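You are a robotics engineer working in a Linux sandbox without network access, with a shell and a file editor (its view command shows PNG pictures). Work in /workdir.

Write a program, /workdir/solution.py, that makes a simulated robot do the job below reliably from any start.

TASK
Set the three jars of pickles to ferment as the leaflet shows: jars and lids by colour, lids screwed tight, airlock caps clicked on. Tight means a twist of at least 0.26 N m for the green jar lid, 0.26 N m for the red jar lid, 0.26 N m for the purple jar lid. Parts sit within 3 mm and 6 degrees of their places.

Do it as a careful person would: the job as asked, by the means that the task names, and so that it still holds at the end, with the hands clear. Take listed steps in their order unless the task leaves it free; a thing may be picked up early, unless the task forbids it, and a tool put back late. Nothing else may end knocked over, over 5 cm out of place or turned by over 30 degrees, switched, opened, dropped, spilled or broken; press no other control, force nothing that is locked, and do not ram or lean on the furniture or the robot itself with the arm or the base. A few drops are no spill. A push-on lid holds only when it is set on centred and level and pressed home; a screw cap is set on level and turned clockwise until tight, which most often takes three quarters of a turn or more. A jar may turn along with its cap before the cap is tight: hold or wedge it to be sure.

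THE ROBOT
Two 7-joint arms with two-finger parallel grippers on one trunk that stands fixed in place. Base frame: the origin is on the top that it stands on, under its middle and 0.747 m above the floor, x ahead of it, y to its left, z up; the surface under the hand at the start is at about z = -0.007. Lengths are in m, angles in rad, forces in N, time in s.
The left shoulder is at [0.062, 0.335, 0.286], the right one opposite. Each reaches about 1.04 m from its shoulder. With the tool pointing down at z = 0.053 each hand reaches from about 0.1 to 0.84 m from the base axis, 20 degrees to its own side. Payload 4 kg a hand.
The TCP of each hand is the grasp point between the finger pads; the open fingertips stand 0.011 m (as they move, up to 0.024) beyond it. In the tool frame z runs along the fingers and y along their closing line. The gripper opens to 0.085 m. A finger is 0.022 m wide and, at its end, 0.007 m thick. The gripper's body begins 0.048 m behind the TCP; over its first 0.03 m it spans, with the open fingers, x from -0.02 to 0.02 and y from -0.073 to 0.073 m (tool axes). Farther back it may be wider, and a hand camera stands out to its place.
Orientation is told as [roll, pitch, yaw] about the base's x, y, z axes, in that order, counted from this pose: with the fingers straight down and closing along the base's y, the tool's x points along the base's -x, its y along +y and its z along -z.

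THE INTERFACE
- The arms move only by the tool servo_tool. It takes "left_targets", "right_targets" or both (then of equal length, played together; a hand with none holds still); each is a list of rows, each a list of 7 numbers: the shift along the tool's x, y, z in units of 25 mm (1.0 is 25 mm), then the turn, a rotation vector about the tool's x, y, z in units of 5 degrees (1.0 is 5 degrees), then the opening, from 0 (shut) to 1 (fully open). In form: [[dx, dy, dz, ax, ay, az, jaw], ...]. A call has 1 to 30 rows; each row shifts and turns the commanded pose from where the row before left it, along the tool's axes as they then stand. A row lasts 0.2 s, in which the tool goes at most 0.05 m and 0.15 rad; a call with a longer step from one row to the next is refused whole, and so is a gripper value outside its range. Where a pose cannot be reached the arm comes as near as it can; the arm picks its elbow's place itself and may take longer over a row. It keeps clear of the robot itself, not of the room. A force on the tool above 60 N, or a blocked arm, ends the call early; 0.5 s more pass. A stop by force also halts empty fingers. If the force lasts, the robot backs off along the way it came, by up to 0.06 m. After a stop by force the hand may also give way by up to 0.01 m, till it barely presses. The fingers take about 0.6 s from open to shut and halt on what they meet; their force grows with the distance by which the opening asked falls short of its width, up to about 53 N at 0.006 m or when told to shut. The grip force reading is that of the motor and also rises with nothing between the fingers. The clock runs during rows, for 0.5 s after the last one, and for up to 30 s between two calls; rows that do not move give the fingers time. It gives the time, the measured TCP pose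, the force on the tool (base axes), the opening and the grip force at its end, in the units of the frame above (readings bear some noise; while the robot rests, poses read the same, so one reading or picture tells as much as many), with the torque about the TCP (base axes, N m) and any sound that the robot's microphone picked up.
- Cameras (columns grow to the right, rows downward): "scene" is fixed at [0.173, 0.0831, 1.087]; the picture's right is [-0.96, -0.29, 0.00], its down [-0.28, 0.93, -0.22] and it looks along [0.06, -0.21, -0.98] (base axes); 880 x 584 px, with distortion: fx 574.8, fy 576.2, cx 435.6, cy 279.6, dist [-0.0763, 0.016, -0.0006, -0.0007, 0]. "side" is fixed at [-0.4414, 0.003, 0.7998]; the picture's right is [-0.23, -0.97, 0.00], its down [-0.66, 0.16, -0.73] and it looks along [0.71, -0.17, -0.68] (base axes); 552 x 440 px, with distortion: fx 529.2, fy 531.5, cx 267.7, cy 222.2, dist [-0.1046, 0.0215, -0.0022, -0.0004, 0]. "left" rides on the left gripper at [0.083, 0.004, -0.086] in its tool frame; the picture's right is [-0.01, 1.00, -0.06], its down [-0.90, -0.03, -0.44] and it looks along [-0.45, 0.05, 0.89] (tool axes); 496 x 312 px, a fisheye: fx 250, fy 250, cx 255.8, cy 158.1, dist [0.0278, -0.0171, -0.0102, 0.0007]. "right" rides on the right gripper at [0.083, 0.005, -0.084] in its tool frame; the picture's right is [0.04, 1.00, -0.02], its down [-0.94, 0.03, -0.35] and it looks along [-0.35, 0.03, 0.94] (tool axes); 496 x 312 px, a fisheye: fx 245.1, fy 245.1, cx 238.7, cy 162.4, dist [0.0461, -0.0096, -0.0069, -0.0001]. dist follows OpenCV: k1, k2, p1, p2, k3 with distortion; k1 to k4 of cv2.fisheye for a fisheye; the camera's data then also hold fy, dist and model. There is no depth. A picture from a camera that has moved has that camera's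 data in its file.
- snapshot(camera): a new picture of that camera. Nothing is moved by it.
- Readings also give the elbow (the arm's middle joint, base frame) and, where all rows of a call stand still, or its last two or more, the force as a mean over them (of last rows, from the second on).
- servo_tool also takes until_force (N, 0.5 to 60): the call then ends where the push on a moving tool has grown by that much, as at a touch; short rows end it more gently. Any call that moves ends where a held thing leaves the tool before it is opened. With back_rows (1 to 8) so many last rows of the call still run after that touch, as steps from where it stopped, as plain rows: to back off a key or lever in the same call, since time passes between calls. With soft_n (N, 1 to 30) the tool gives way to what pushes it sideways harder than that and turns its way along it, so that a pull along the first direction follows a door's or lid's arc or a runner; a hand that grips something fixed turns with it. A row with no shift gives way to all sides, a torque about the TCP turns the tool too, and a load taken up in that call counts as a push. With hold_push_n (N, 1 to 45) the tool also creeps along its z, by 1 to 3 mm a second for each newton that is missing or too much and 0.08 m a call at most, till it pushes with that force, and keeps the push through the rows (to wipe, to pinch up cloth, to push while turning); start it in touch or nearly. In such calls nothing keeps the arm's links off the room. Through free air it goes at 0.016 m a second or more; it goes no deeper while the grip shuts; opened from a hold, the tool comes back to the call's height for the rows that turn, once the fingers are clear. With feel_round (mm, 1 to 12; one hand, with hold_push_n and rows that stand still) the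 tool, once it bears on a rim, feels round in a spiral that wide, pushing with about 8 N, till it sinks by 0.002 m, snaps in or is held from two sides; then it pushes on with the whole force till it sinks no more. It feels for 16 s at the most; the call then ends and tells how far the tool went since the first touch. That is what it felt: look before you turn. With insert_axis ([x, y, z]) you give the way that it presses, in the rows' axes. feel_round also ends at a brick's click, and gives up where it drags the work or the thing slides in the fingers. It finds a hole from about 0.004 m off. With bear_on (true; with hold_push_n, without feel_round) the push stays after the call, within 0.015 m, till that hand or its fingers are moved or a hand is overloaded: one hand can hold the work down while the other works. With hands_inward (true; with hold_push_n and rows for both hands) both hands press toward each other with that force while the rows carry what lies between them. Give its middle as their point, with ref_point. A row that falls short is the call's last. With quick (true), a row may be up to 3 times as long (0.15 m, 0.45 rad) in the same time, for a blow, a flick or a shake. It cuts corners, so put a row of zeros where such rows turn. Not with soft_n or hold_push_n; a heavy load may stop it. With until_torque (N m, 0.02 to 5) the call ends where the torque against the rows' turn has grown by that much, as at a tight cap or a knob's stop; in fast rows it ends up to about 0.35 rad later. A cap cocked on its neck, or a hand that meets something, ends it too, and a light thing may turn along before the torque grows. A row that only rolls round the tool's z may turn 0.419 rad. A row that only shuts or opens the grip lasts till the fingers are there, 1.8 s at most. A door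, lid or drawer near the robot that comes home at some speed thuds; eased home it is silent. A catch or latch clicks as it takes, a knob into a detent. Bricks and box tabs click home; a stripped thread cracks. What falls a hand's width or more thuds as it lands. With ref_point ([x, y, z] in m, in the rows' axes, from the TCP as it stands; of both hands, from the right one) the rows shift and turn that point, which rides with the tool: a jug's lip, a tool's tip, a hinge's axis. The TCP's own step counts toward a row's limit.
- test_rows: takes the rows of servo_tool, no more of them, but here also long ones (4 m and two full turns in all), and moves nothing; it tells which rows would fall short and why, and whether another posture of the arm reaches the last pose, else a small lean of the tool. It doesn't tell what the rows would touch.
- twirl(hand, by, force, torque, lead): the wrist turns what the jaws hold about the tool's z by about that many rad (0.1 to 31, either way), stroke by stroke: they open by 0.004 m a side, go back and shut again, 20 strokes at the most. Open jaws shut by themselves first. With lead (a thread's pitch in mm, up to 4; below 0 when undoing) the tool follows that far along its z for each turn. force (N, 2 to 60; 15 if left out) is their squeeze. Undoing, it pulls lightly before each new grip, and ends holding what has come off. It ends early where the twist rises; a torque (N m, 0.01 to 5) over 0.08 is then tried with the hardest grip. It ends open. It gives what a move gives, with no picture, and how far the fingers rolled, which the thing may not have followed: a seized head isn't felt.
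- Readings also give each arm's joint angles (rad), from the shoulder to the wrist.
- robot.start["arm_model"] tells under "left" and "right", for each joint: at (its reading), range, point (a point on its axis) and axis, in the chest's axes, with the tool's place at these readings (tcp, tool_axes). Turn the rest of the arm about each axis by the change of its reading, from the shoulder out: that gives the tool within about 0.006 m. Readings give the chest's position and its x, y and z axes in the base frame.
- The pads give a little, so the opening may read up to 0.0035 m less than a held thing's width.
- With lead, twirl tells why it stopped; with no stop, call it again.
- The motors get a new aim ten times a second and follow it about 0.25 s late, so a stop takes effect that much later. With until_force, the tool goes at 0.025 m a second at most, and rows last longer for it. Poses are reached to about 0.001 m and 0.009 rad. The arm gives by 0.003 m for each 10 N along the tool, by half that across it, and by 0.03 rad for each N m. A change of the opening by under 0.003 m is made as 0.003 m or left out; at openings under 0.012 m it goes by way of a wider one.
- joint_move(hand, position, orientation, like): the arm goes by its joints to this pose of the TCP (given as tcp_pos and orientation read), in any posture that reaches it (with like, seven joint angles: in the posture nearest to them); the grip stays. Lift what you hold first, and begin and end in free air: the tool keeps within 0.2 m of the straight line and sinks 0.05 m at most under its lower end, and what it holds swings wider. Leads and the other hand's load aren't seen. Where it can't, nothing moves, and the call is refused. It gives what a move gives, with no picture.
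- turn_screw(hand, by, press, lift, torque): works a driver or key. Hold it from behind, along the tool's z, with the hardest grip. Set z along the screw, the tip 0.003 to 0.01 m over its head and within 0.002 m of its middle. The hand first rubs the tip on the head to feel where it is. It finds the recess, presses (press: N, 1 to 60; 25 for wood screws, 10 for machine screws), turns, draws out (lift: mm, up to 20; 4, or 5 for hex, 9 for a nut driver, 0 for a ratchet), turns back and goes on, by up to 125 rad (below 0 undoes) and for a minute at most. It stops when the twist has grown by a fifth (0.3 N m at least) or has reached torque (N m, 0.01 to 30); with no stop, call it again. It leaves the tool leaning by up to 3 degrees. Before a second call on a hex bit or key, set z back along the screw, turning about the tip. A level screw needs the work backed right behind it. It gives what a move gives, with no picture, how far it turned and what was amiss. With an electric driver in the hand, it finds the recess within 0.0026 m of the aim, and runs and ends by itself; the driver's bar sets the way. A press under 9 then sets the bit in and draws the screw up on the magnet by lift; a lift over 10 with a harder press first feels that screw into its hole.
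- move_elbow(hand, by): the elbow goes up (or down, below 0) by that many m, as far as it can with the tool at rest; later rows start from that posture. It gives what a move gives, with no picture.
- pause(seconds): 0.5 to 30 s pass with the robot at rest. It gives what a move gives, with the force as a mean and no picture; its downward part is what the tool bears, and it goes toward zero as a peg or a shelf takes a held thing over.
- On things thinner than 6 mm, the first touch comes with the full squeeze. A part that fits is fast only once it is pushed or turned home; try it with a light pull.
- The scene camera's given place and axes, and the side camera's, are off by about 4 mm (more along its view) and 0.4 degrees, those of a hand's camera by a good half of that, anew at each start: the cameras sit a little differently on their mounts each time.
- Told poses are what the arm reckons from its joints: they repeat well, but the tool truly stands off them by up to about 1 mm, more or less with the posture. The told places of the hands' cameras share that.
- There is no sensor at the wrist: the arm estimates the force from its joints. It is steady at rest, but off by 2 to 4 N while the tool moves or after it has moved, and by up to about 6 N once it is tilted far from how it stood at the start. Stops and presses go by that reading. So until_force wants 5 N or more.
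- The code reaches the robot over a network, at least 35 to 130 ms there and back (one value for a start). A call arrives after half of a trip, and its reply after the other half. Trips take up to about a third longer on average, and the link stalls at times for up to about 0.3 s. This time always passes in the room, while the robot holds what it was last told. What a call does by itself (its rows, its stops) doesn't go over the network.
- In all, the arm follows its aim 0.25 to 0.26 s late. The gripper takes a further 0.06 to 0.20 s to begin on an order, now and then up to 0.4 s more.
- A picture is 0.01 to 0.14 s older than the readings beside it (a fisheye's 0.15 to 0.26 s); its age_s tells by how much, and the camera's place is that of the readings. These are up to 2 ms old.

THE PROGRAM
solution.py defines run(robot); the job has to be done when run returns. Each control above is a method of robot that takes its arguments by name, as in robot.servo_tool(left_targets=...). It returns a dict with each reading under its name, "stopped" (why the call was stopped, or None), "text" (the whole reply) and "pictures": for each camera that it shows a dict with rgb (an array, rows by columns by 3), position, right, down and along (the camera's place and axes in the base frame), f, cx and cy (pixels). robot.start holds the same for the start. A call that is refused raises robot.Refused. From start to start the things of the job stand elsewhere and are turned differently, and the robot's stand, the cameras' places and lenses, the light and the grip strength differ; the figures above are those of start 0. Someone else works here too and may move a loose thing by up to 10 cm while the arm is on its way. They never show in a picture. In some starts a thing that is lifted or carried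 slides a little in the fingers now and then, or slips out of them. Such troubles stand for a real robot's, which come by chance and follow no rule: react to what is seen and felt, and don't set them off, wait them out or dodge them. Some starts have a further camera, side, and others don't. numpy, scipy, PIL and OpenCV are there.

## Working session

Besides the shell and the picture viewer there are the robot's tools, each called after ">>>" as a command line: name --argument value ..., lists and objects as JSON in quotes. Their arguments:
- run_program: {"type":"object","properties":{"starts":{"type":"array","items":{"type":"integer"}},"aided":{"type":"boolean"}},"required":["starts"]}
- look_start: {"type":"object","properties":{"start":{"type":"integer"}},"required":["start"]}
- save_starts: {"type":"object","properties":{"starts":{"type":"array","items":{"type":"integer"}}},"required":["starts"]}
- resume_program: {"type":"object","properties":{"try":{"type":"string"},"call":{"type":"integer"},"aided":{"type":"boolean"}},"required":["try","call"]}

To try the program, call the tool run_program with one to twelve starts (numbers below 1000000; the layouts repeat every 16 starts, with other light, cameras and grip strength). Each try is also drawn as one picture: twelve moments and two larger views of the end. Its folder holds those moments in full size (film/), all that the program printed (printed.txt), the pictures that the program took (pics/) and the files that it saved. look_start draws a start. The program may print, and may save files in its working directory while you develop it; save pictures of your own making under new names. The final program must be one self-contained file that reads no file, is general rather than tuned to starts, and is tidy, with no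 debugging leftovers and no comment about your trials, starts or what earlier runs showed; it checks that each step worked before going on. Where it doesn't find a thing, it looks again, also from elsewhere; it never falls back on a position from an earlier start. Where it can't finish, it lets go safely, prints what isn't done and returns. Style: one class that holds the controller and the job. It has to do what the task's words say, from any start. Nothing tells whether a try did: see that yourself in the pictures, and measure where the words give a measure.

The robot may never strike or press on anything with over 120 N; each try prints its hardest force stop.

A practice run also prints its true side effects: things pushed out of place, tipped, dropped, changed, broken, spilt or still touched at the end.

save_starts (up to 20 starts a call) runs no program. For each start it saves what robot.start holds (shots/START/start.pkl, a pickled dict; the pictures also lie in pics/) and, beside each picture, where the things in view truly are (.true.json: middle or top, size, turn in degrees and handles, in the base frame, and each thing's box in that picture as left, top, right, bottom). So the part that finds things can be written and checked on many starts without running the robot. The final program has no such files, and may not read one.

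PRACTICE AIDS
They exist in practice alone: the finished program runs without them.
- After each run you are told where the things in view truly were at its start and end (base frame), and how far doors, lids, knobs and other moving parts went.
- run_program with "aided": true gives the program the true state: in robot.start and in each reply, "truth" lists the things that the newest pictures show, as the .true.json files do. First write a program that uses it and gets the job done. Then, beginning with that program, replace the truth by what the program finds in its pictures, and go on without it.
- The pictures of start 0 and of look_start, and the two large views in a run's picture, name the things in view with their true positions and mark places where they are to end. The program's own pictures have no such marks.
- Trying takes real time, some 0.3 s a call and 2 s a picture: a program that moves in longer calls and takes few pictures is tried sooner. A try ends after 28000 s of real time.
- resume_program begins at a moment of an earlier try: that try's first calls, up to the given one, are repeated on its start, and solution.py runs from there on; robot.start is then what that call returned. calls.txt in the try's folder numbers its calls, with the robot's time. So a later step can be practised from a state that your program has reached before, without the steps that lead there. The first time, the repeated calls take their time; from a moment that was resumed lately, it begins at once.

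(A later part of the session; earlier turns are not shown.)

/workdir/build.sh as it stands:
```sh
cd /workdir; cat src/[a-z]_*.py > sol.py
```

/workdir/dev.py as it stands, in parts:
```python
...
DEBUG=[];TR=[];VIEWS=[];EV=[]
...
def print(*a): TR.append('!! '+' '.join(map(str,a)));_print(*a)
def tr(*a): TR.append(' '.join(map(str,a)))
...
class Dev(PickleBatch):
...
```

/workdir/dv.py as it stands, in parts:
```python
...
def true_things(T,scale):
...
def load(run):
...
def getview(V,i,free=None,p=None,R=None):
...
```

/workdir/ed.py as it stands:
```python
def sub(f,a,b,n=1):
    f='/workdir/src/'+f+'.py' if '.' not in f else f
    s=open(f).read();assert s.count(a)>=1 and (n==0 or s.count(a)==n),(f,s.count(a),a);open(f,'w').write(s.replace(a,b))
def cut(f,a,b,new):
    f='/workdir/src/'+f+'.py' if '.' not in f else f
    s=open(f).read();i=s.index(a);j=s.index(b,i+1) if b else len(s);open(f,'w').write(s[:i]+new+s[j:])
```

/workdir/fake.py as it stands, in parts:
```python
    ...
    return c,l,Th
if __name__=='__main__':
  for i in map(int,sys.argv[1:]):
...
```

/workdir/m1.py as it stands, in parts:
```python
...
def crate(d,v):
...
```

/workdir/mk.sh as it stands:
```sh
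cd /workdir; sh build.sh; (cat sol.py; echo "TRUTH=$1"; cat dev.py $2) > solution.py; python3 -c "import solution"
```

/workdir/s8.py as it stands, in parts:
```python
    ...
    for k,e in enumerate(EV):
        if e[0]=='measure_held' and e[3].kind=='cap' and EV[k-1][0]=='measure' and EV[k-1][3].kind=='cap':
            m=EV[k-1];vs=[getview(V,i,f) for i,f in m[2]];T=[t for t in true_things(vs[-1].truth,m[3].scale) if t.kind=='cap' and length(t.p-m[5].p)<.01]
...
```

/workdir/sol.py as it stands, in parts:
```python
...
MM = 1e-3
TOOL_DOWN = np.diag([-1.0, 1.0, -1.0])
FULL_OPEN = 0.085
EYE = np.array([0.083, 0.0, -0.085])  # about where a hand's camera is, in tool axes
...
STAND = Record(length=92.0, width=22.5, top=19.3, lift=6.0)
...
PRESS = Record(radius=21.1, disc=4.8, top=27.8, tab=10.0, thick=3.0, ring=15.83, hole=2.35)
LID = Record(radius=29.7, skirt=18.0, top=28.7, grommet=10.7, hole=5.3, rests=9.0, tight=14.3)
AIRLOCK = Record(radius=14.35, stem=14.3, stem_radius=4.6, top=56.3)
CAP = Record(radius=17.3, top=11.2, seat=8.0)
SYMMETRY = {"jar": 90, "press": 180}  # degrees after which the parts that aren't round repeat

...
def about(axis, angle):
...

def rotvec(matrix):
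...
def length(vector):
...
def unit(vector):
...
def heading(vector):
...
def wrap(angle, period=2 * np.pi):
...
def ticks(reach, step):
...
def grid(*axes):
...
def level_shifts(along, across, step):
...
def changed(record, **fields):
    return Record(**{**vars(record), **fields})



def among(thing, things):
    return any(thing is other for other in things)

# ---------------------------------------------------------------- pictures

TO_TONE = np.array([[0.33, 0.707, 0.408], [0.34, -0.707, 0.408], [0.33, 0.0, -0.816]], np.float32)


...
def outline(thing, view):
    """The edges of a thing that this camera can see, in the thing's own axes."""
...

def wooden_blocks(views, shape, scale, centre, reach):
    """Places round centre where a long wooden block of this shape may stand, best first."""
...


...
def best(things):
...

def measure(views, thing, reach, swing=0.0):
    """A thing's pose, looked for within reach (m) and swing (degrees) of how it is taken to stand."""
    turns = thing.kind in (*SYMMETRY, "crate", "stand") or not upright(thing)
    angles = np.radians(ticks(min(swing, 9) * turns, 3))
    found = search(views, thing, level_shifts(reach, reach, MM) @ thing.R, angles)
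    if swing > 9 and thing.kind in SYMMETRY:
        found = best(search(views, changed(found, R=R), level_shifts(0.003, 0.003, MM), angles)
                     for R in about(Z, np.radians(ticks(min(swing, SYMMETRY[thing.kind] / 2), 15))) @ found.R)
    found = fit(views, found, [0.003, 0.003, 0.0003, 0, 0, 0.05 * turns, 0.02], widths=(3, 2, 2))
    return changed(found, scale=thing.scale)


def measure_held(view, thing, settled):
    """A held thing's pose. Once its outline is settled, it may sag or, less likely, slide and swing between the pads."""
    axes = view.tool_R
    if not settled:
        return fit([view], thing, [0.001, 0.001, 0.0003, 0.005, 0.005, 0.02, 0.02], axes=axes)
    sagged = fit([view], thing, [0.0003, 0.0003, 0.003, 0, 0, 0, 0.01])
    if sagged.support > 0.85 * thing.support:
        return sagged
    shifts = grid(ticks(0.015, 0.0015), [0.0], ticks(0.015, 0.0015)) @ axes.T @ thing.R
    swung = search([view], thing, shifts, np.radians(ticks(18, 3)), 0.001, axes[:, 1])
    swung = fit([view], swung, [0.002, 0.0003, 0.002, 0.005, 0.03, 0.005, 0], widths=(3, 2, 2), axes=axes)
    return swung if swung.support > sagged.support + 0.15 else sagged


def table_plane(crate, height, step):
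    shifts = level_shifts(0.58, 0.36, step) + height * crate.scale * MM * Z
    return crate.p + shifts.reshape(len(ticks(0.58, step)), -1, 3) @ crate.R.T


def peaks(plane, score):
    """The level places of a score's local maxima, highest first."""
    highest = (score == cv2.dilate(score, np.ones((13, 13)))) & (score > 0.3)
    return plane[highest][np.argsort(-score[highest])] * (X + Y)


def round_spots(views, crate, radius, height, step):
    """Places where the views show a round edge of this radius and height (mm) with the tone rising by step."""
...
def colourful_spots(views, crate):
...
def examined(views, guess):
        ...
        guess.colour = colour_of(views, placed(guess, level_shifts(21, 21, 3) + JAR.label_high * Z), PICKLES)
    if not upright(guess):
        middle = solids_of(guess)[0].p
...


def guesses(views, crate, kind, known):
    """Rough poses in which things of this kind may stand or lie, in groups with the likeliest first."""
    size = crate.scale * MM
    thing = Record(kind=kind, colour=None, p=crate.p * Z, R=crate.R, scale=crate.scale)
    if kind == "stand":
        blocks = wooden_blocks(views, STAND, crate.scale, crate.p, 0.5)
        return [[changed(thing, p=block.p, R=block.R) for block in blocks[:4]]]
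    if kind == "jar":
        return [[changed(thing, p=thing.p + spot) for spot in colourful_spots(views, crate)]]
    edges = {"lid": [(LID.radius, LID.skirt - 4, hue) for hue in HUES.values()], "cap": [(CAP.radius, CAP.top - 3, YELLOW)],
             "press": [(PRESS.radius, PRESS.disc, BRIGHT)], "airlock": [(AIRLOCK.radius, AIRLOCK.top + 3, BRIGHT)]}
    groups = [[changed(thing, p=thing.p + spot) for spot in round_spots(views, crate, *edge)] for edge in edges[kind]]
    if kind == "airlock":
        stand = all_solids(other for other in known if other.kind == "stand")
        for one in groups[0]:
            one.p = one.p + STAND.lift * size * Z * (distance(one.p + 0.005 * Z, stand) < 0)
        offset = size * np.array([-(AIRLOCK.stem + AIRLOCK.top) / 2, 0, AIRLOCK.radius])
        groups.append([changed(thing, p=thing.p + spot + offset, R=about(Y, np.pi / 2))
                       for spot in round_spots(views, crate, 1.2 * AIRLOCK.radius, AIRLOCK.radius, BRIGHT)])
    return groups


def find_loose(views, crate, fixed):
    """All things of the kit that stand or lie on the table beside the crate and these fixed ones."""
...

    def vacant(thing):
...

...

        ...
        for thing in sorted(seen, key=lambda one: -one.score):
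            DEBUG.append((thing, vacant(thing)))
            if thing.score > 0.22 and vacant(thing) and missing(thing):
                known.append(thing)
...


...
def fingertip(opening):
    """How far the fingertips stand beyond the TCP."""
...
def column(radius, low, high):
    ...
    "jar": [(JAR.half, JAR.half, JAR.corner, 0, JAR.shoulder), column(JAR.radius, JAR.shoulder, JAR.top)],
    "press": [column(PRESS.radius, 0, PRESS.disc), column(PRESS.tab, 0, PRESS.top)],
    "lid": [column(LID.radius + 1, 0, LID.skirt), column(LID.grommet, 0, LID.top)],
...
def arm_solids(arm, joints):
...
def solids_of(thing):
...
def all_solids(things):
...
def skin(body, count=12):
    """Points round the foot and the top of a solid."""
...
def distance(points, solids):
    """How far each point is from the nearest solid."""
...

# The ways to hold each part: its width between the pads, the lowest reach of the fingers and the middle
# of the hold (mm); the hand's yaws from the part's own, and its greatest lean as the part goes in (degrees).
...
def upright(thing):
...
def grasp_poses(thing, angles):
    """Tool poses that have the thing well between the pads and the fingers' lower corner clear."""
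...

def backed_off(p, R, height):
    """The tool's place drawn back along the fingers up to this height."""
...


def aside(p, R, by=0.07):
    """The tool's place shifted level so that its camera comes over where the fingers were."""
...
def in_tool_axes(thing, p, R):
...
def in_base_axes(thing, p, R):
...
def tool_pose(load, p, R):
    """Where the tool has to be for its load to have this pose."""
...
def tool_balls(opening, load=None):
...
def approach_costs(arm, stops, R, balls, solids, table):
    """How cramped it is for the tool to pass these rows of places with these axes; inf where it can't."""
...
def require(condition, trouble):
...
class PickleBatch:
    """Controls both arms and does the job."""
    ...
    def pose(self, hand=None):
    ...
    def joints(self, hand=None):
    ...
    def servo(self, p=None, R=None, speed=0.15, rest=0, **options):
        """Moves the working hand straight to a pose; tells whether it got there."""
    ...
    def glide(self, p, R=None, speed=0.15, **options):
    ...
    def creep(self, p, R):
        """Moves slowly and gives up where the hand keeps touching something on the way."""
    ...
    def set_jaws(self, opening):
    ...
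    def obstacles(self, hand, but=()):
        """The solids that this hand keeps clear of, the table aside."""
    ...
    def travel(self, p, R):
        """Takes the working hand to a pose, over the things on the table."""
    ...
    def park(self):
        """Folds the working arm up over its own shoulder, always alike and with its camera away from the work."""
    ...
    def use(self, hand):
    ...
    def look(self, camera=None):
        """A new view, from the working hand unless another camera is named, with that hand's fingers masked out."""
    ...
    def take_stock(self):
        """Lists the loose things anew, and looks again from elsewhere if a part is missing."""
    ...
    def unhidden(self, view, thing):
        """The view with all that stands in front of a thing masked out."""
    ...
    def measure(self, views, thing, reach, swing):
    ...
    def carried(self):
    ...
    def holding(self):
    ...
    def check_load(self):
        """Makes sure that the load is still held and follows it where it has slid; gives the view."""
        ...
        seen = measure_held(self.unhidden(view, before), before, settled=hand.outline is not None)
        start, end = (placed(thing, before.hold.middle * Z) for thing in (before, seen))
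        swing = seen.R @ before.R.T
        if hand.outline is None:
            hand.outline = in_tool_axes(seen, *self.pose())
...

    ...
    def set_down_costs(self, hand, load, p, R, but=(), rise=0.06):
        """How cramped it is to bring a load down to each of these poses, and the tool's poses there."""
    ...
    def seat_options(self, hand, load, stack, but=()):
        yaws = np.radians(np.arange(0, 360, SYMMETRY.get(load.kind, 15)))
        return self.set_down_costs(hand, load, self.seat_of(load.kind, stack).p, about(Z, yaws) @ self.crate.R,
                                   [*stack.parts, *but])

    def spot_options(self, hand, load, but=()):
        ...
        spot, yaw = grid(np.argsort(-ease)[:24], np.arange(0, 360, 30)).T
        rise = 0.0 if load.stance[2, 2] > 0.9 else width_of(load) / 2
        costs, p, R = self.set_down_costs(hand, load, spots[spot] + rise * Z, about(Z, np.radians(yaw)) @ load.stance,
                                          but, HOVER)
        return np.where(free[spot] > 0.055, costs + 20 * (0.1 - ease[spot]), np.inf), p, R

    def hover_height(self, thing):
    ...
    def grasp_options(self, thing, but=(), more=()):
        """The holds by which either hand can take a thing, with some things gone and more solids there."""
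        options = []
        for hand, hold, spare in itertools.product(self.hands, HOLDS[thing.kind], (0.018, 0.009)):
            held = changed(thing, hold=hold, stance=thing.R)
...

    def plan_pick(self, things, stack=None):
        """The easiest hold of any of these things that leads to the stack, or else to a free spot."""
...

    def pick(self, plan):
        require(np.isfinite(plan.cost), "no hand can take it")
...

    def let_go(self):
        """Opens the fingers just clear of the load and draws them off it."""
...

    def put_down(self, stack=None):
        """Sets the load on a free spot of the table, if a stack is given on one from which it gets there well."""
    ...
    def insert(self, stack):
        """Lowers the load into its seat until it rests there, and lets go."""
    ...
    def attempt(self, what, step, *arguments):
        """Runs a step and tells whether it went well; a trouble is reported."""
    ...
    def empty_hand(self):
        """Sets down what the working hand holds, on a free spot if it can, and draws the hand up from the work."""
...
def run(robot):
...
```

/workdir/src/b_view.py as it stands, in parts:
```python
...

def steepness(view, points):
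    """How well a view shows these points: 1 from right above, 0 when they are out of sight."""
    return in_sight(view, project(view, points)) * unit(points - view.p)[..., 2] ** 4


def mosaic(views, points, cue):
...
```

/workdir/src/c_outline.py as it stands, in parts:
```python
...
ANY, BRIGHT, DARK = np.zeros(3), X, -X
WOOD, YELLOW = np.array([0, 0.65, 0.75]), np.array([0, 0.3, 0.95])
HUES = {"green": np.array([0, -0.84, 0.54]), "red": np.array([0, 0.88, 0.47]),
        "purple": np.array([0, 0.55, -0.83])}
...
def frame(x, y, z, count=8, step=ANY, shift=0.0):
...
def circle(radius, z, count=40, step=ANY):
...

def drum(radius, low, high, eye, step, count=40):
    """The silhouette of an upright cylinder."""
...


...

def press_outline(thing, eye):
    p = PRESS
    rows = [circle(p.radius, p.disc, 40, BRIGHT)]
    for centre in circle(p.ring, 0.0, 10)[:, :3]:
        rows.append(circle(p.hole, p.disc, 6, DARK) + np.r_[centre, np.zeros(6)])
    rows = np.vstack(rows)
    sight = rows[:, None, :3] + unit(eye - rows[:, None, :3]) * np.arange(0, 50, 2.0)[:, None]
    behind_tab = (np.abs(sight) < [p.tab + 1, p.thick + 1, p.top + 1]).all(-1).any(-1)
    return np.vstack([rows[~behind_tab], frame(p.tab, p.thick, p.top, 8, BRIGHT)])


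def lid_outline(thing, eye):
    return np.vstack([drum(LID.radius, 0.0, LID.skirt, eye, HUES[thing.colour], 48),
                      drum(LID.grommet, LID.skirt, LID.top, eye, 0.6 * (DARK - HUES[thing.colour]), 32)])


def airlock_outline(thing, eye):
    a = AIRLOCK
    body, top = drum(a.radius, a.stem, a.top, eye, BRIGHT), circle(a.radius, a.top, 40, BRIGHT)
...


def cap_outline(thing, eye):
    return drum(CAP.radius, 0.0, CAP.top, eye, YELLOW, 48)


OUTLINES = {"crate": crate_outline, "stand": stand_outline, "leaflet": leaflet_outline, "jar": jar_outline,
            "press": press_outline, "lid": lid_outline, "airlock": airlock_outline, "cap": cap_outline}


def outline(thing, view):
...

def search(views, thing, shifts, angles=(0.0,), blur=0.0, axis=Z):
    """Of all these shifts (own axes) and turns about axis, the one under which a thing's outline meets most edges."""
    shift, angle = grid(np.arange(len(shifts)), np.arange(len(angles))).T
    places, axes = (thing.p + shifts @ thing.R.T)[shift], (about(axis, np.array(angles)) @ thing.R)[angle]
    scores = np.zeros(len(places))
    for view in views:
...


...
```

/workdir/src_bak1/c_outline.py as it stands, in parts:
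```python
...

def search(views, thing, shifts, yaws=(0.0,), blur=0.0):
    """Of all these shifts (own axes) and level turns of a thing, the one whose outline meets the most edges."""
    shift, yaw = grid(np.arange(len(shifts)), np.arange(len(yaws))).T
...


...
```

```bash
cd /workdir && cat > e1.py <<'EOF'
from ed import *
sub('a_head','AIRLOCK = Record(radius=14.35, stem=14.3, stem_radius=4.6, top=56.3)','AIRLOCK = Record(radius=14.35, stem=14.3, stem_radius=4.6, top=56.3, seat=13.4)')
sub('a_head','CAP = Record(radius=17.3, top=11.2, seat=8.0)','CAP = Record(radius=17.3, bore=14.5, top=11.2, seat=8.0, ring=8.15, hole=1.1)')
sub('a_head','''SYMMETRY = {"jar": 90, "press": 180}  # degrees after which the parts that aren't round repeat''','''SYMMETRY = {"jar": 90, "press": 180, "cap": 60}  # degrees after which a part looks the same again''')
sub('a_head','''    return Record(**{**vars(record), **fields})



def among(thing, things):
    return any(thing is other for other in things)
''','''    return Record(**{**vars(record), **fields})


def swung(thing, R, pivot):
    return changed(thing, p=pivot + R @ (thing.p - pivot), R=R @ thing.R)


def among(thing, things):
    return any(thing is other for other in things)

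''')
sub('b_view','\n\n\n\ndef steepness','\n\n\ndef steepness')
open('src/b_view.py','a').write('\n')
open('src/c_outline.py','a').write('\n')
cut('c_outline','def press_outline','def airlock_outline','''def press_outline(thing, eye):
    p = PRESS
    if eye[2] < 0:
        return from_below(np.vstack([circle(p.radius, 0.0, 40, BRIGHT), holes(p, 10, 0.0)]))
    rows = np.vstack([circle(p.radius, p.disc, 40, BRIGHT), holes(p, 10, p.disc)])
    sight = rows[:, None, :3] + unit(eye - rows[:, None, :3]) * np.arange(0, 50, 2.0)[:, None]
    behind_tab = (np.abs(sight) < [p.tab + 1, p.thick + 1, p.top + 1]).all(-1).any(-1)
    return np.vstack([rows[~behind_tab], frame(p.tab, p.thick, p.top, 8, BRIGHT)])


def lid_outline(thing, eye):
    skirt, black = drum(LID.radius, 0.0, LID.skirt, eye, HUES[thing.colour], 48), 0.6 * (DARK - HUES[thing.colour])
    if eye[2] < 0:
        return skirt
    return np.vstack([skirt, drum(LID.grommet, LID.skirt, LID.top, eye, black, 32)])


''')
cut('c_outline','def cap_outline','OUTLINES','''def cap_outline(thing, eye):
    rows = [drum(CAP.radius, 0.0, CAP.top, eye, YELLOW, 48)]
    if length(eye) < 250:
        rows.append(holes(CAP, 6, CAP.top) if eye[2] > 0 else from_below(circle(CAP.bore, 0.0, 36, DARK)))
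    return np.vstack(rows)


''')
sub('c_outline','def drum(','''def holes(shape, count, z):
    return np.vstack([circle(shape.hole, z, 6, DARK) + np.r_[centre, np.zeros(6)]
                      for centre in circle(shape.ring, 0.0, count)[:, :3]])


def from_below(rows):
    return rows * np.repeat([1, -1, 1], 3)


def drum(''')
sub('c_outline','''blur=0.0, axis=Z):
    """Of all these shifts (own axes) and turns about axis, the one under which a thing's outline meets most edges."""''','''blur=0.0):
    """Of all these shifts (from its heading) and yaws, the one under which a thing's outline meets most edges."""''')
sub('c_outline','''    places, axes = (thing.p + shifts @ thing.R.T)[shift], (about(axis, np.array(angles)) @ thing.R)[angle]
''','''    places = (thing.p + shifts @ about(Z, -heading(thing.R[:, 0])))[shift]
    axes = (about(Z, np.array(angles)) @ thing.R)[angle]
''')
cut('d_find','def measure(views','def table_plane','''def measure(views, thing, reach, swing=0.0):
    """A thing's pose, looked for within reach (m) and swing (degrees) of how it is taken to stand."""
    turns = thing.kind in (*SYMMETRY, "crate", "stand") or aslant(thing)
    angles = np.radians(ticks(min(swing, 9) * turns, 3))
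    found = search(views, thing, level_shifts(reach, reach, MM), angles)
    if swing > 9 and thing.kind in SYMMETRY:
        found = best(search(views, changed(found, R=R), level_shifts(0.003, 0.003, MM), angles)
                     for R in about(Z, np.radians(ticks(min(swing, SYMMETRY[thing.kind] / 2), 15))) @ found.R)
    found = fit(views, found, [0.003, 0.003, 0.0003, 0, 0, 0.05 * turns, 0.02], widths=(3, 2, 2))
    return changed(found, scale=thing.scale)


def measure_closely(views, thing):
    """The same from close views, which also show a wrong yaw and which way up a cap lies."""
    sightings = [measure(views, thing, 0.007, swing) for swing in (0, 9, 90)]
    found = best(changed(one, score=one.score - 0.04 * doubt) for doubt, one in enumerate(sightings))
    if thing.kind == "cap":
        other = measure(views, swung(thing, about(X, np.pi), solids_of(thing)[0].p), 0.007, 90)
        return best([sightings[-1], other])
    return found


def measure_held(view, thing, settled):
    """A held thing's pose. Once its outline is settled it may only sag or, less likely, swing between the pads."""
    axes = view.tool_R
    if not settled:
        return fit([view], thing, [0.001, 0.001, 0.0003, 0.005, 0.005, 0.02, 0.02], axes=axes)
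    sagged = fit([view], thing, [0.0003, 0.0003, 0.003, 0, 0, 0, 0.03])
    if sagged.support > 0.85 * thing.support:
        return sagged
    slid = best(search([view], swung(thing, R, grip_point(thing)), np.outer(ticks(0.012, 0.0015), Z), blur=MM)
                for R in about(axes[:, 1], np.radians(ticks(18, 2))))
    slid = fit([view], slid, [0.001, 0.0003, 0.002, 0.005, 0.03, 0.005, 0.03], widths=(3, 2, 2), axes=axes)
    return slid if slid.support > sagged.support + 0.15 else sagged


''')
cut('f_plan','# The ways to hold','def backed_off','''def way_to_hold(tilt, width, middle, depth, yaws, lean=-1):
    """How a part is held that rests tilted about its x by so many degrees.

    The pads are width apart, at middle along its axis, and reach depth below that (mm). The hand has
    one of these yaws from the part's own, and at most this lean as the part goes in (degrees).
    """
    return Record(stance=about(X, np.radians(tilt)), width=width, middle=middle, depth=depth, yaws=yaws, lean=lean)


ALL_ROUND, ALONG, ACROSS = range(0, 360, 15), (0, 180), (90, 270)
HOLDS = {kind: [way_to_hold(*way) for way in ways] for kind, ways in {
    "jar": [(0, 52.0, 102.0, 9.0, ALL_ROUND, 21)],
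    "press": [(0, 6.0, 23.0, 7.0, ALONG, 6), (0, 20.0, 21.0, 10.0, ACROSS), (128, 42.2, 2.4, 10.0, ACROSS)],
    "lid": [(0, 60.8, 13.0, 9.5, ALL_ROUND, 16), (151, 60.8, 6.0, 11.0, ACROSS), (180, 60.8, 5.0, 9.5, ALL_ROUND)],
    "airlock": [(0, 28.6, 38.0, 13.0, ALL_ROUND, 56), (90, 28.6, 38.0, 11.7, ACROSS, 56)],
    "cap": [(0, 34.6, 8.5, 6.5, ALL_ROUND, 16), (180, 34.6, 2.7, 6.5, ALL_ROUND)],
}.items()}
HOVER = 0.08
DETOUR = 7  # the cost of setting a part down and taking it anew


def aslant(thing):
    return abs(thing.R[2, 2]) < 0.95


def overturned(hold):
    return hold.stance[2, 2] < -0.3


def holds_of(thing):
    return [hold for hold in HOLDS[thing.kind] if hold.stance[2] @ thing.R[2] > 0.97]


def width_of(thing):
    return thing.hold.width * thing.scale * MM


def grip_point(thing):
    return placed(thing, thing.hold.middle * Z)


def top_of(thing):
    return max(skin(body)[:, 2].max() for body in solids_of(thing))


def resting(thing, R, spot):
    """The thing as it rests with these axes on a level top, its middle over the spot."""
    bodies = solids_of(changed(thing, p=0 * Z, R=R))
    return changed(thing, p=spot - np.r_[bodies[0].p[:2], min(skin(body, 48)[:, 2].min() for body in bodies)], R=R)


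def tool_axes(yaw, lean):
    return about(Z, yaw) @ about(Y, lean) @ TOOL_DOWN


def lean_of(R):
    return np.degrees(np.arccos(np.clip(-R[..., 2, 2], -1, 1)))


def grasp_place(thing, R):
    """Where a tool with these axes has the thing well between the pads and the fingers' lower corner clear."""
    pad, depth = 0.011, thing.hold.depth * thing.scale * MM
    slope = np.abs(R[..., 2, 0]) + 1e-9
    edge = np.minimum(pad, depth / (2 * slope))
    anchor = np.stack([np.sign(R[..., 2, 0]) * (edge - pad), 0 * edge,
                       fingertip(width_of(thing)) + (depth - edge * slope) / R[..., 2, 2]], -1)
    return grip_point(thing) - (R @ anchor[..., None])[..., 0]


''')
sub('e_arm','column(PRESS.tab, 0, PRESS.top)]','(PRESS.tab, PRESS.thick, 0, 0, PRESS.top)]')
EOF
python3 e1.py && sh build.sh && cat > s10.py <<'EOF'
from dv import *;import sol
from multiprocessing import Pool
def one(run):
    V,EV=load(run[5:]);out=[];o=None
    for k,e in enumerate(EV):
        if e[0]!='measure_held' or e[3].kind not in sys.argv[2].split(','): continue
        i=e[2][0][0];v=getview(V,i,e[2][0][1]);p,R=V[i]['pose'];th=e[3]
        T=[t for t in true_things(v.truth,1) if t.kind==th.kind and length(t.raw['centre']-solids_of(th)[0].p)<.03]
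        tc=(T[0].raw['centre']-p)@R if T else np.full(3,np.nan)
        if e[1]=='pick' and EV[k-1][0]!='measure_held':
            m=EV[k-1]
            if th.kind=='cap':
                vs=[getview(V,j,f) for j,f in m[2]]
                a=measure(vs,m[3],.007,90);b=measure(vs,swung(m[3],about(X,np.pi),solids_of(m[3])[0].p),.007,90)
                out.append(('flip',run[-10:],k,T[0].tilt if T else -1,a.score,a.support,b.score,b.support))
                l=in_tool_axes(changed(best([a,b]),hold=th.hold),p,R);l.p[1]=0;th=in_base_axes(l,p,R)
            o=in_tool_axes(measure_held(v,th,False),p,R);t0=tc;continue
        b=in_base_axes(o,p,R);s=measure_held(v,b,True)
        out.append((th.kind,run[-10:],k,(grip_point(s)-grip_point(b))@R*1e3,np.degrees(rotvec(s.R@b.R.T)@R)[1],(tc-t0)*1e3,b.support,s.support,s.scale/b.scale))
    return out
if __name__=='__main__':
    cv2.setNumThreads(1)
    res=sum(Pool(2).map(one,sorted(glob.glob('runs/'+sys.argv[1]))),[])
    F=[r for r in res if r[0]=='flip']
    if F:
        U=np.array([r[4:] for r in F if 0<=r[3]<10]);print('upright',len(U),np.percentile(np.c_[U,U[:,0]-U[:,2]],[0,5,50,100],axis=0).round(2),sep='\n')
        for r in F:
            if not 0<=r[3]<10: print(r[1:4],np.round(r[4:],2))
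    for kind in sys.argv[2].split(','):
        r=[x for x in res if x[0]==kind];print(kind,len(r),np.percentile([x[3] for x in r],[2,50,98],axis=0).T.round(1).tolist(),'support',np.percentile([x[7] for x in r],[0,5,50]).round(2))
        for x in r:
            if length(x[3])>1.3 or abs(x[4])>1.5 or length(x[5])>2: print('    ',x[1],x[2],x[3].round(1),round(x[4],1),'true',x[5].round(1),np.round(x[6:],2))
EOF
time python3 s10.py '01[12]*' cap,jar,press,lid,airlock
```

```text
upright
65
[[0.77 0.8  0.4  0.49 0.15]
 [0.9  0.88 0.46 0.5  0.21]
 [0.98 0.94 0.66 0.62 0.32]
 [1.   1.   0.82 0.82 0.55]]
('12_start33', 116, -1) [0.97 0.91 0.74 0.66]
('12_start33', 125, -1) [0.94 0.9  0.77 0.67]
('12_start41', 145, 180) [0.59 0.59 0.98 0.83]
('12_start41', 162, 180) [0.57 0.49 0.97 0.77]
('12_start41', 179, 180) [0.56 0.39 0.93 0.66]
('12_start41', 196, 180) [0.56 0.4  0.91 0.69]
('12_start43', 154, 180) [0.57 0.51 0.99 0.8 ]
('12_start43', 171, 180) [0.56 0.4  0.95 0.77]
('12_start43', 188, 180) [0.57 0.49 0.95 0.67]
('12_start43', 205, 180) [0.58 0.6  0.98 0.79]
cap 295 [[-0.1, -0.0, 0.0], [-0.4, 0.0, 0.4], [-1.0, 0.0, 0.9]] support [0.44 0.61 0.82]
     12_start35 125 [-0.   0.3 -1.3] 0.0 true [-0.  -0.2 -0.2] [0.84 0.8  1.01]
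jar 214 [[-0.2, 0.0, 0.1], [-0.4, -0.0, 0.4], [-1.0, 0.0, 1.4]] support [0.33 0.56 0.85]
     11_start29 108 [-0.5  0.1 -1.5] 0.0 true [-0.1 -0.2 -0.4] [0.37 0.36 1.01]
     11_start33 122 [0.  0.1 1.4] 0.0 true [0.1 0.1 1.4] [0.82 0.75 1.  ]
     11_start37 67 [0.1 0.5 3.5] 0.0 true [-0.3 -0.   3.8] [0.92 0.8  1.  ]
     11_start37 69 [0.1 0.2 3.2] 0.0 true [-0.5 -0.5  3.5] [0.92 0.82 0.99]
     11_start42 67 [ 0.1 -0.   3.8] 0.0 true [1.  0.6 2.9] [0.91 0.93 1.01]
     11_start42 69 [ 0.1 -0.1  3.5] 0.0 true [0.6 0.7 3.5] [0.91 0.91 1.  ]
     12_start41 10 [ 0.  -0.1  1.3] 0.0 true [-0.3 -0.4 -0.3] [0.79 0.97 1.  ]
press 244 [[-0.1, 0.0, 0.2], [-0.3, 0.0, 0.4], [-0.9, -0.1, 2.7]] support [0.55 0.58 0.69]
     11_start31 136 [ 0.   0.2 -0.4] 0.0 true [ 0.7  2.6 -0.7] [0.88 0.68 1.01]
     11_start33 352 [0.  0.3 1.8] 0.0 true [nan nan nan] [0.89 0.66 1.  ]
     11_start33 354 [0.  0.2 1.4] 0.0 true [nan nan nan] [0.89 0.64 1.  ]
     11_start33 355 [0.  0.  1.8] 0.0 true [nan nan nan] [0.89 0.67 1.01]
     11_start33 462 [0.  0.3 1.8] 0.0 true [0.7 0.3 3.7] [0.85 0.68 1.02]
     11_start33 463 [0.1 0.1 2.5] 0.0 true [1.1 0.3 3.3] [0.85 0.64 1.02]
     11_start33 465 [ 0.1 -0.   2.6] 0.0 true [ 0.1 -0.   3.5] [0.85 0.65 1.02]
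     11_start33 466 [0.1 0.1 2.3] 0.0 true [ 0.8 -0.   3.3] [0.85 0.66 1.02]
     11_start33 468 [0.1 0.2 2.2] 0.0 true [0.3 0.7 3.4] [0.85 0.64 1.02]
     11_start33 469 [0.1 0.1 4.9] 0.0 true [nan nan nan] [0.85 0.62 0.99]
     11_start33 470 [0.2 0.2 5.1] 0.0 true [nan nan nan] [0.85 0.67 1.  ]
     11_start33 471 [ 0.2 -0.1  4.4] 0.0 true [nan nan nan] [0.85 0.68 1.  ]
     12_start32 37 [0.1 0.2 3.5] 0.0 true [-0.6 -0.3  3.8] [0.9 0.9 1. ]
     12_start32 39 [0.1 0.2 3.5] 0.0 true [-0.5 -0.2  3.2] [0.9  0.84 1.  ]
lid 189 [[-0.1, 0.0, 0.0], [-0.4, 0.0, 0.4], [-0.8, 0.1, 0.7]] support [0.82 0.88 0.97]
airlock 196 [[-0.3, -0.0, 0.4], [-0.3, -0.0, 0.3], [-1.6, 0.0, 1.2]] support [0.16 0.52 0.96]
     11_start31 166 [0.  0.1 0.4] 0.0 true [ 1.1 -1.1  1.5] [1.   1.   1.01]
     11_start36 134 [-0.2  0.   1.5] 0.0 true [-0.2  0.4  0.2] [0.89 0.78 1.  ]
     11_start36 136 [-0.2  0.1  1.6] 0.0 true [0.5 0.2 0.6] [0.89 0.96 1.  ]
     11_start37 225 [ 0.5  0.1 -1.6] 0.0 true [-0.6  0.7  0.7] [0.79 0.71 0.97]
     11_start37 226 [ 0.6 -0.1 -2. ] 0.0 true [-0.4  1.1  0.1] [0.79 0.73 0.96]
     11_start38 123 [-0.2  0.  -1.9] 0.0 true [ 0.3 -0.5 -0.1] [0.96 0.55 0.92]
     11_start38 132 [-0.1 -0.2  0.2] 0.0 true [-0.3 -2.4 -0.4] [0.82 0.88 0.99]
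     12_start32 102 [ 0.  -0.1  1.7] 0.0 true [0.2 0.8 1.5] [0.98 1.   1.01]
     12_start35 105 [-0.2 -0.1 -1.8] 0.0 true [-0.1 -0.  -0.6] [0.98 0.63 0.92]
     12_start41 111 [-0.4 -0.1  1.3] 0.0 true [ 0.7  0.7 -0.1] [0.98 1.   1.01]
     12_start46 91 [-0.2  0.1 -2.2] 0.0 true [ 0.1  0.2 -1.4] [0.98 0.65 0.93]
     12_start46 100 [-0.   0.1 -0.7] 0.0 true [ 1.3 -1.6 -1. ] [1.   0.94 0.99]
real	0m24.005s
user	0m45.304s
sys	0m1.558s
```

```bash
cd /workdir && cat > e2.py <<'EOF'
from ed import *
cut('d_find','    if not upright(guess):','def guesses','''    if aslant(guess):
        guess = best(search(views, swung(guess, R, solids_of(guess)[0].p), level_shifts(0.009, 0.015, 0.003), blur=0.002)
                     for R in about(Z, np.radians(ALL_ROUND)))
    thing = search(views, measure(views, guess, 0.004, 90), np.zeros((1, 3)))
    return changed(thing, score=thing.score * thing.support * min(3 * thing.seen, 1))


''')
cut('d_find','def guesses','def find_loose','''def guesses(views, crate, kind, known):
    """Rough poses in which things of this kind may stand or lie, in groups with the likeliest first."""
    thing = Record(kind=kind, colour=None, p=crate.p * Z, R=crate.R, scale=crate.scale)
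    if kind == "stand":
        blocks = wooden_blocks(views, STAND, crate.scale, crate.p, 0.5)
        return [[changed(thing, p=block.p, R=block.R) for block in blocks[:4]]]
    if kind == "jar":
        return [[changed(thing, p=thing.p + spot) for spot in colourful_spots(views, crate)]]
    stand = all_solids(other for other in known if other.kind == "stand")
    groups = []
    for tilt, radius, height, steps in ROUND_EDGES[kind]:
        for step in steps:
            spots = thing.p + round_spots(views, crate, radius, height, step)[:60]
            if kind == "airlock" and not tilt:
                spots[distance(spots + 0.005 * Z, stand) < 0, 2] += STAND.lift * crate.scale * MM
            groups.append([resting(thing, crate.R @ about(X, np.radians(tilt)), spot) for spot in spots])
    return groups


''')
sub('d_find','''def wooden_blocks(''','''# How a part that rests with some tilt shows from above: its edge's radius and height (mm) and change of tone.
ROUND_EDGES = {"lid": [(tilt, LID.radius, height, HUES.values()) for tilt, height in ((0, 14), (151, 24), (180, 25))],
               "cap": [(0, CAP.radius, 8, [YELLOW])],
               "press": [(0, PRESS.radius, PRESS.disc, [BRIGHT]), (128, 18, 18, [BRIGHT])],
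               "airlock": [(0, AIRLOCK.radius, 59, [BRIGHT]), (90, 17, AIRLOCK.radius, [BRIGHT])]}


def wooden_blocks(''')
sub('d_find','            DEBUG.append((thing, vacant(thing)))\n','')

sub('g_job','''        start, end = (placed(thing, before.hold.middle * Z) for thing in (before, seen))
        swing = seen.R @ before.R.T
''','''        start, end, swing = grip_point(before), grip_point(seen), seen.R @ before.R.T
''')
sub('g_job','''        yaws = np.radians(np.arange(0, 360, SYMMETRY.get(load.kind, 15)))
''','''        yaws = np.radians({"jar": ALONG + ACROSS, "press": ALONG}.get(load.kind, ALL_ROUND))
''')
cut('g_job','        rise = 0.0 if load.stance','        return np.where(free','''        stance = about(Z, np.radians(yaw)) @ load.hold.stance
        rise = resting(load, load.hold.stance, 0 * Z).p * Z
        costs, p, R = self.set_down_costs(hand, load, spots[spot] + rise, stance, but, HOVER)
''')
cut('g_job','        for hand, hold, spare in itertools.product','    def plan_pick','''        for hand, hold, spare in itertools.product(self.hands, holds_of(thing), (0.018, 0.009)):
            held = changed(thing, hold=hold)
            yaw, lean = np.radians(grid(hold.yaws, ticks(15 if overturned(hold) else 55, 5))).T
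            R = tool_axes(yaw + heading(thing.R[:, 0]), lean)
            p = grasp_place(held, R)
            hover, opening = backed_off(p, R, self.hover_height(thing)), width_of(held) + spare
            solids = [*self.obstacles(hand, [thing, *but]), *more]
            costs = approach_costs(hand.arm, np.linspace(p, hover, 4), R, tool_balls(opening), solids, self.crate.p[2])
            costs += 2 * (distance(np.linspace(p + R @ EYE, solids_of(thing)[0].p, 12), solids).min(0) < 0)
            costs += 0.3 * (lean != 0) + 3 * lean ** 2 + 0.5 * (spare < 0.01) + (hold.lean < 0)
            costs += 0.3 * (hand is not self.hand) + (thing.kind == "jar") * np.abs(wrap(yaw, np.pi / 2))
            for past in self.tried:
                costs += (length(past.thing.p - thing.p) < 0.01) * (length((R - past.R).reshape(-1, 9)) < 0.8)
            options += [Record(cost=costs[i], thing=thing, hand=hand, opening=opening, hover=hover[i], R=R[i],
                               load=in_tool_axes(held, p[i], R[i]))
                        for i in np.argsort(costs)[:40] if np.isfinite(costs[i])]
        return options

''')
cut('g_job','    def pick(self','    def let_go','''    def hover_over(self, plan):
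        """Brings the open hand over the thing that it is to take, and gives that thing as seen on the way."""
        self.use(plan.hand)
        self.set_jaws(plan.opening)
        shifts = np.array([-0.04, -0.02, 0.04, 0] if plan.thing.kind == "jar" else [0.06, 0.03, -0.03, 0])
        lookouts = aside(plan.hover, plan.R, shifts[:, None])
        costs = approach_costs(plan.hand.arm, np.linspace(lookouts, plan.hover, 3), np.tile(plan.R, (4, 1, 1)),
                               tool_balls(plan.opening), self.obstacles(plan.hand), self.crate.p[2])
        self.travel(lookouts[(costs + np.arange(4)).argmin()], plan.R)
        views = [self.look()]
        self.glide(plan.hover, plan.R)
        views.append(self.look())
        seen = measure_closely([self.unhidden(view, plan.thing) for view in views], plan.thing)
        require(seen.support > 0.5 and seen.seen > 0.25, "it is not where it was")
        return changed(seen, hold=plan.load.hold)

    def grip(self, thing, R):
        """Brings the open fingers round a thing and shuts them."""
        hand = self.hand
        self.creep(grasp_place(thing, R), R)
        self.set_jaws(0)
        hand.load, hand.outline = in_tool_axes(thing, self.pose()[0], R), None
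        hand.load.p[1] = 0
        require(self.holding(), "the fingers did not close on it")

    def pick(self, plan):
        """Takes a thing up and tells so, unless it is seen to lie in a way that calls for a new plan."""
        require(np.isfinite(plan.cost), "no hand can take it")
        self.tried.append(plan)
        thing, seen = plan.thing, self.hover_over(plan)
        swing = seen.R @ thing.R.T
        thing.p, thing.R = seen.p, seen.R
        R = plan.R if seen.hold.yaws == ALL_ROUND and swing[2, 2] > 0 else swing @ plan.R
        if length(rotvec(R @ plan.R.T)) > 0.3:
            return False
        p = grasp_place(seen, R)
        hover = backed_off(p, R, plan.hover[2])
        self.glide(backed_off(p, R, hover[2] - 0.01), R)
        self.grip(seen, R)
        self.loose = [other for other in self.loose if other is not thing]
        self.check_load()
        lift = (0.02 if thing.kind == "airlock" else 0.006) * Z
        self.glide(p + lift, speed=0.05)
        self.glide(hover + lift, speed=0.1)
        self.check_load()
        return True

    def meeting(self, taker, hold):
        """The poses in free air in which the working hand offers its load and the taker gets this hold on it."""
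        giver, load = self.hand, self.hand.load
        x, z, yaw, lean, spin, flip = grid([0.25, 0.35, 0.45], [0.3, 0.4], ticks(np.pi, np.pi / 6), [1.05, 1.57],
                                           ticks(np.pi, np.pi / 4), [0, np.pi]).T
        R = tool_axes(yaw, lean) @ about(Z, spin)
        p = np.c_[x, 0 * x, z]
        own = tool_axes(heading(load.R[1]) + flip, 0 * flip + np.pi * overturned(hold))
        reach, axes = grasp_place(changed(load, hold=hold), load.R @ own), R @ load.R @ own
        return

''')
EOF
echo
```

```text
(no output)
```

```bash
cd /workdir && python3 - <<'EOF'
s=open('e2.py').read()
i=s.index('    def meeting(self, taker, hold):')
s=s[:i]+'''    def meetings(self, taker, hold):
        """Ways to offer the load in free air so that the taker gets this hold on it, with the fingers crosswise."""
        giver, load = self.hand, self.hand.load
        x, z, yaw, lean, spin = grid([0.25, 0.35, 0.45], [0.3, 0.4], ticks(0.5, 0.25), [1.1, 1.5], ticks(3, 0.5)).T
        p = np.c_[x, 0 * x, z]
        R = tool_axes(yaw + heading(giver.arm.shoulder - taker.arm.shoulder), lean) @ about(Z, spin)
        offered, wanted = in_base_axes(load, p, R), changed(load, p=0 * Z, R=hold.stance, hold=hold)
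        for axes in tool_axes(heading(hold.stance @ load.R[1]) + np.radians(ALONG), np.zeros(2)):
            taken = in_tool_axes(wanted, grasp_place(wanted, axes), axes)
            costs = sum(approach_costs(hand.arm, [at, at - HOVER * way[:, :, 2]], way, tool_balls(FULL_OPEN),
                                       self.obstacles(hand), 0.2)
                        for hand, at, way in ((giver, p, R), (taker, *tool_pose(taken, offered.p, offered.R))))
            yield Record(score=-costs.min(), p=p[costs.argmin()], R=R[costs.argmin()], taken=taken)

    def hand_over(self, hold):
        """Passes the load to the other hand, which takes it by this hold; the hand that ends empty is parked."""
        holder, other = sorted(self.hands, key=lambda hand: hand is not self.hand)
        meeting = best(self.meetings(other, hold))
        require(np.isfinite(meeting.score), "the hands can't meet to turn it over")
        self.travel(meeting.p, meeting.R)
        self.check_load()
        thing = changed(self.carried(), hold=hold)
        p, R = tool_pose(meeting.taken, thing.p, thing.R)
        try:
            self.hand = other
            self.set_jaws(width_of(thing) + 0.018)
            self.travel(p - HOVER * R[:, 2], R)
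            self.grip(thing, p, R)
            holder, other = other, holder
        finally:
            self.hand, other.load = other, None
            self.set_jaws(FULL_OPEN)
            self.servo(other.aim[0] - HOVER * other.aim[1][:, 2], speed=0.08)
            self.use(holder)
        self.check_load()

\'\'\')
'''
s=s.replace('''    def grip(self, thing, R):
        """Brings the open fingers round a thing and shuts them."""
        hand = self.hand
        self.creep(grasp_place(thing, R), R)''','''    def grip(self, thing, p, R):
        """Brings the open fingers round a thing and shuts them."""
        hand = self.hand
        self.creep(p, R)''').replace('self.grip(seen, R)','self.grip(seen, p, R)')
s+='''
sub('g_job','(12 if upright(thing) else 80)','(80 if aslant(thing) else 12)')
sub('g_job','"airlock": (2, LID.top, AIRLOCK.stem)','"airlock": (2, LID.top, AIRLOCK.seat)')
sub('g_job',"""        lid.hold, lid.stance = HOLDS["lid"][0], lid.R
        p = grasp_poses(lid, np.zeros(2))[0]
        self.set_jaws(width_of(lid) + 0.014)
        self.creep(p, hand.aim[1])""","""        lid.hold = HOLDS["lid"][0]
        self.set_jaws(width_of(lid) + 0.014)
        self.creep(grasp_place(lid, TOOL_DOWN), hand.aim[1])""")
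sub('g_job',"""            hand.aim, hand.rest = self.pose(hand), self.joints(hand)
""","""            hand.aim = self.pose(hand)
""")
sub('g_job','home=None, load=None','home=None, rest=None, load=None')
sub('g_job',"""0.04 * Z + shift, speed=0.08)
        hand.rest = self.joints()
""","""0.04 * Z + shift, speed=0.08)
""")
sub('g_job',"""        others = [body for other in self.hands if other is not hand for body in arm_solids(other.arm, other.rest)]
""","""        others = [body for other in self.hands if other is not hand
                  for body in arm_solids(other.arm, other.rest if other is self.hand else self.joints(other))]
""")
cut('g_job','    def fetch(self','    def make_room',\'\'\'    def move_aside(self, plan):
        if self.pick(plan):
            self.put_down()

    def fetch(self, kind, stack):
        """Brings a loose part to the stack, by way of a free spot or after clearing round it where need be."""
        for _ in range(7):
            things = [thing for thing in self.loose if thing.kind == kind and thing.colour in (None, stack.colour)]
            require(things, "it was not found")
            plan = self.plan_pick(things, stack)
            if np.isinf(plan.cost):
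                self.move_aside(self.plan_pick([other for other in self.loose if other.kind in HOLDS and any(
                    0 < length(other.p - thing.p) < 0.13 and self.grasp_options(thing, [other]) for thing in things)]))
            elif self.pick(plan):
                if plan.direct:
                    return self.insert(stack)
                if overturned(plan.load.hold):
                    self.hand_over(HOLDS[kind][0])
                self.put_down(stack)
        raise RuntimeError("it can't be taken in a way that leads to its place")

\'\'\')
sub('g_job',"""                    self.pick(plan)
                    self.put_down()

    def install""","""                    self.move_aside(plan)

    def install""")
sub('dev.py','np.degrees(p.angles)','"lean%.0f/%.0f"%(lean_of(p.R),lean_of(p.load.R))')
sub('dev.py',"""    def pick(s,p):
""","""    def pick(s,p):
        if np.isinf(p.cost): return super().pick(p)
""")
sub('dev.py',"""sys._getframe(2+(name=='measure_held')).f_code.co_name.replace('<listcomp>','pick')""","""sys._getframe(2+(name=='measure_held')).f_code.co_name.replace('measure_closely','pick')""")
'''
open('e2.py','w').write(s)
EOF
python3 e2.py && sh build.sh && grep -n "upright(\|stance\b\|grasp_poses\|DEBUG" sol.py; cat fake.py; grep -n "PICK\|!!" runs/012_start43/trace.txt | tail -12
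```

```text
611:                spots[distance(spots + 0.005 * Z, stand) < 0, 2] += STAND.lift * crate.scale * MM
621:        return distance(thing.p + 0.012 * Z, all_solids(other for other in known if other.kind != "stand")) > 0.004
783:def distance(points, solids):
796:    return (distance(centres, solids) - radii).min(-1)
807:    return Record(stance=about(X, np.radians(tilt)), width=width, middle=middle, depth=depth, yaws=yaws, lean=lean)
827:    return hold.stance[2, 2] < -0.3
831:    return [hold for hold in HOLDS[thing.kind] if hold.stance[2] @ thing.R[2] > 0.97]
925:        return np.c_[(distance(centres, solids) - radii).min(1), (centres[..., 2] - radii).min(1)]
1237:        free = np.minimum(distance(spots + 0.01 * Z, self.obstacles(hand, but)), 0.1)
1240:        stance = about(Z, np.radians(yaw)) @ load.hold.stance
1241:        rise = resting(load, load.hold.stance, 0 * Z).p * Z
1242:        costs, p, R = self.set_down_costs(hand, load, spots[spot] + rise, stance, but, HOVER)
1259:            costs += 2 * (distance(np.linspace(p + R @ EYE, solids_of(thing)[0].p, 12), solids).min(0) < 0)
1336:        offered, wanted = in_base_axes(load, p, R), changed(load, p=0 * Z, R=hold.stance, hold=hold)
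1337:        for axes in tool_axes(heading(hold.stance @ load.R[1]) + np.radians(ALONG), np.zeros(2)):
1418:            if distance(lookout + load, self.obstacles(hand)).min() < 0.016:
1537:            if thing.kind in ("jar", "stand") or distance(thing.p, filled) > 0.08:
from dv import *;from tr import truth
class Fake:
    class Refused(Exception): pass
    def __init__(s,st):
        s.start=st;s.now={k:v for k,v in st.items() if k!='pictures'};s.now.update(stopped=None,text='torque asked snap')
        s.A={h:arm_model(st,h) for h in('left','right')};s.n=0;s.jm=0
    def put(s,h,p,R,q=None):
        Q,room=postures(s.A[h],p[None],R[None])
        if room[0]<.02 and q is None: print('   !! room',room,Q)
        s.now[h+'_tcp_pos']=p;s.now[h+'_orientation']=Rotation.from_matrix(R@TOOL_DOWN).as_euler('xyz');s.now[h+'_joint angles']=Q[0] if q is None else q
    def servo_tool(s,**k):
        h='left' if 'left_targets' in k else 'right';p=np.array(s.now[h+'_tcp_pos']);R=Rof(s.now[h+'_orientation']);s.n+=1
        for r in np.array(k[h+'_targets']): assert length(r[:3])<2;p=p+R@r[:3]*.025;R=R@turn(np.radians(r[3:6]*5))
        s.put(h,p,R);s.now[h+'_grip_width']=r[6]*.085;return dict(s.now)
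    def joint_move(s,hand,position,orientation,like): s.jm+=1;s.put(hand,np.array(position),Rof(orientation),like);return dict(s.now)
    def pause(s,**k): return dict(s.now)
    def twirl(s,**k): return dict(s.now,**{'fingers rolled':7})
class T(PickleBatch):
    def look(s,c=None): return None
    look_far=look
    def width(s): return width_of(s.hand.load) if s.hand.load and s.hand.opening==0 else super().width()
    def measure(s,v,t,*a): return changed(t,support=1,seen=1,score=1)
    def check_load(s): pass
    def lower(s,p,f=0): s.servo(p);return 0
    def calibrate(s):
        for k in range(4):
            v=s.viewpoint(s.hand,s.crate.p,.26,heading(s.crate.R[:,0])+k*np.pi/2)
            if np.isfinite(v.cost): s.travel(v.p,v.R)
            else: s.out.append('nocal')
        return []
    def take_stock(s):
        if FULL: s.out.append(f'sv{len(s.survey())}')
        s.loose=s.loose or s.T;s.unsure=False
    def pick(s,p):
        if np.isfinite(p.cost): s.out.append(f"{p.thing.kind[0]}{p.hand.name[0].upper()}{lean_of(p.R):.0f}{'' if p.direct else '*'}:{p.cost:.1f}")
        return super().pick(p)
import sol;sol.print=lambda s:s.endswith(': done') or print('  ',s);FULL=1
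def world(i):
    c,l,_=pickle.load(open(f'v/w{i+16 if i==11 else i}.pkl','rb'))
    tt={(t['name'],*np.round(t['centre'][:2],3)):t for t in truth(i)}
    Th=true_things(tt.values(),c.scale)
    for t in true_things(truth((i+16)%32),c.scale):
        if all(length((t.p-o.p)[:2])>.04 for o in Th if o.kind==t.kind): Th.append(t)
    for t in Th:
        t.p[2]=c.p[2]
        if t.kind=='airlock' and distance(t.p+.005*Z,[b for o in Th if o.kind=='stand' for b in solids_of(changed(o,p=np.r_[o.p[:2],c.p[2]]))])<0: t.p[2]+=.006
        if t.tilt>45: t.R=about(Z,heading(c.R[:,0])+(0 if t.p[0]>.68 else -np.pi/2))@about(Y,np.pi/2);t.p=t.p+Z*.0135-t.R[:,2]*.026
    return c,l,Th
if __name__=='__main__':
  for i in map(int,sys.argv[1:]):
    st=pickle.load(open(f'shots/{i}/start.pkl','rb'));r=Fake(st);j=T(r);j.out=[];t=time.time()
    j.crate,j.leaflet,j.T=world(i)
    def prep():
        for j.hand in j.hands: j.draw_back(-.04*j.crate.R[:,1])
        for j.hand in j.hands[::-1]: j.park()
        j.stacks=[Record(colour=c,place=102*(k-1),parts=[]) for k,c in enumerate(COLOURS)]
    j.prepare=prep
    try: j.work()
    except RuntimeError as e: print('ERR',e)
    print(i,len(j.T),'%.0fs'%(time.time()-t),r.n,r.jm,*j.out,flush=True)
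704:!! purple jar, cap: the arm was stopped on its way
734:PICK cap None [ 739.  -291.5   -4. ] right [105.   0.] cost0.5 direct
801:!! purple jar, cap: it does not go in
840:PICK cap None [ 449.7 -443.6   -4. ] right [300.   0.] cost0.4 direct
907:!! purple jar, cap: it does not go in
946:PICK cap None [ 431.8 -506.3   -3.9] right [315.   0.] cost0.4 direct
1013:!! purple jar, cap: it does not go in
1057:PICK cap None [ 431.8 -506.9   -3.8] right [45.  0.] cost0.4 direct
1123:!! purple jar, cap: it does not go in
1136:!! green jar: done
1137:!! red jar: done
1138:!! purple jar: not done: cap
```

```bash
cd /workdir && cat > x_flip.py <<'EOF'

_prepare=PickleBatch.prepare
def prepare(s):
    _prepare(s);s.take_stock()
    def flip(kind,n):
        things=[t for t in s.loose if t.kind==kind and t.R[2,2]>.9]
        keep=HOLDS[kind];HOLDS[kind]=keep[:1]
        plan=s.plan_pick(things);HOLDS[kind]=keep
        if not s.pick(plan): return
        if kind!='press':
            h=s.hand;spin=about(Z,heading(h.load.R[1])-np.pi/2)
            if kind=='lid': h.load.R=h.load.R@spin;h.outline.R=h.outline.R@spin
        s.hand_over(HOLDS[kind][n]);s.put_down()
    for kind,n in (('cap',1),('lid',1),('lid',2),('press',2),('press',2)):
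        if not s.attempt('flip '+kind,flip,kind,n): s.empty_hand()
    tr('FLIPPED',s.robot.n)
    s.take_stock();s.park()
    raise KeyError
Dev.prepare=prepare
EOF
sh mk.sh 0 x_flip.py
```

```text
(no output)
```

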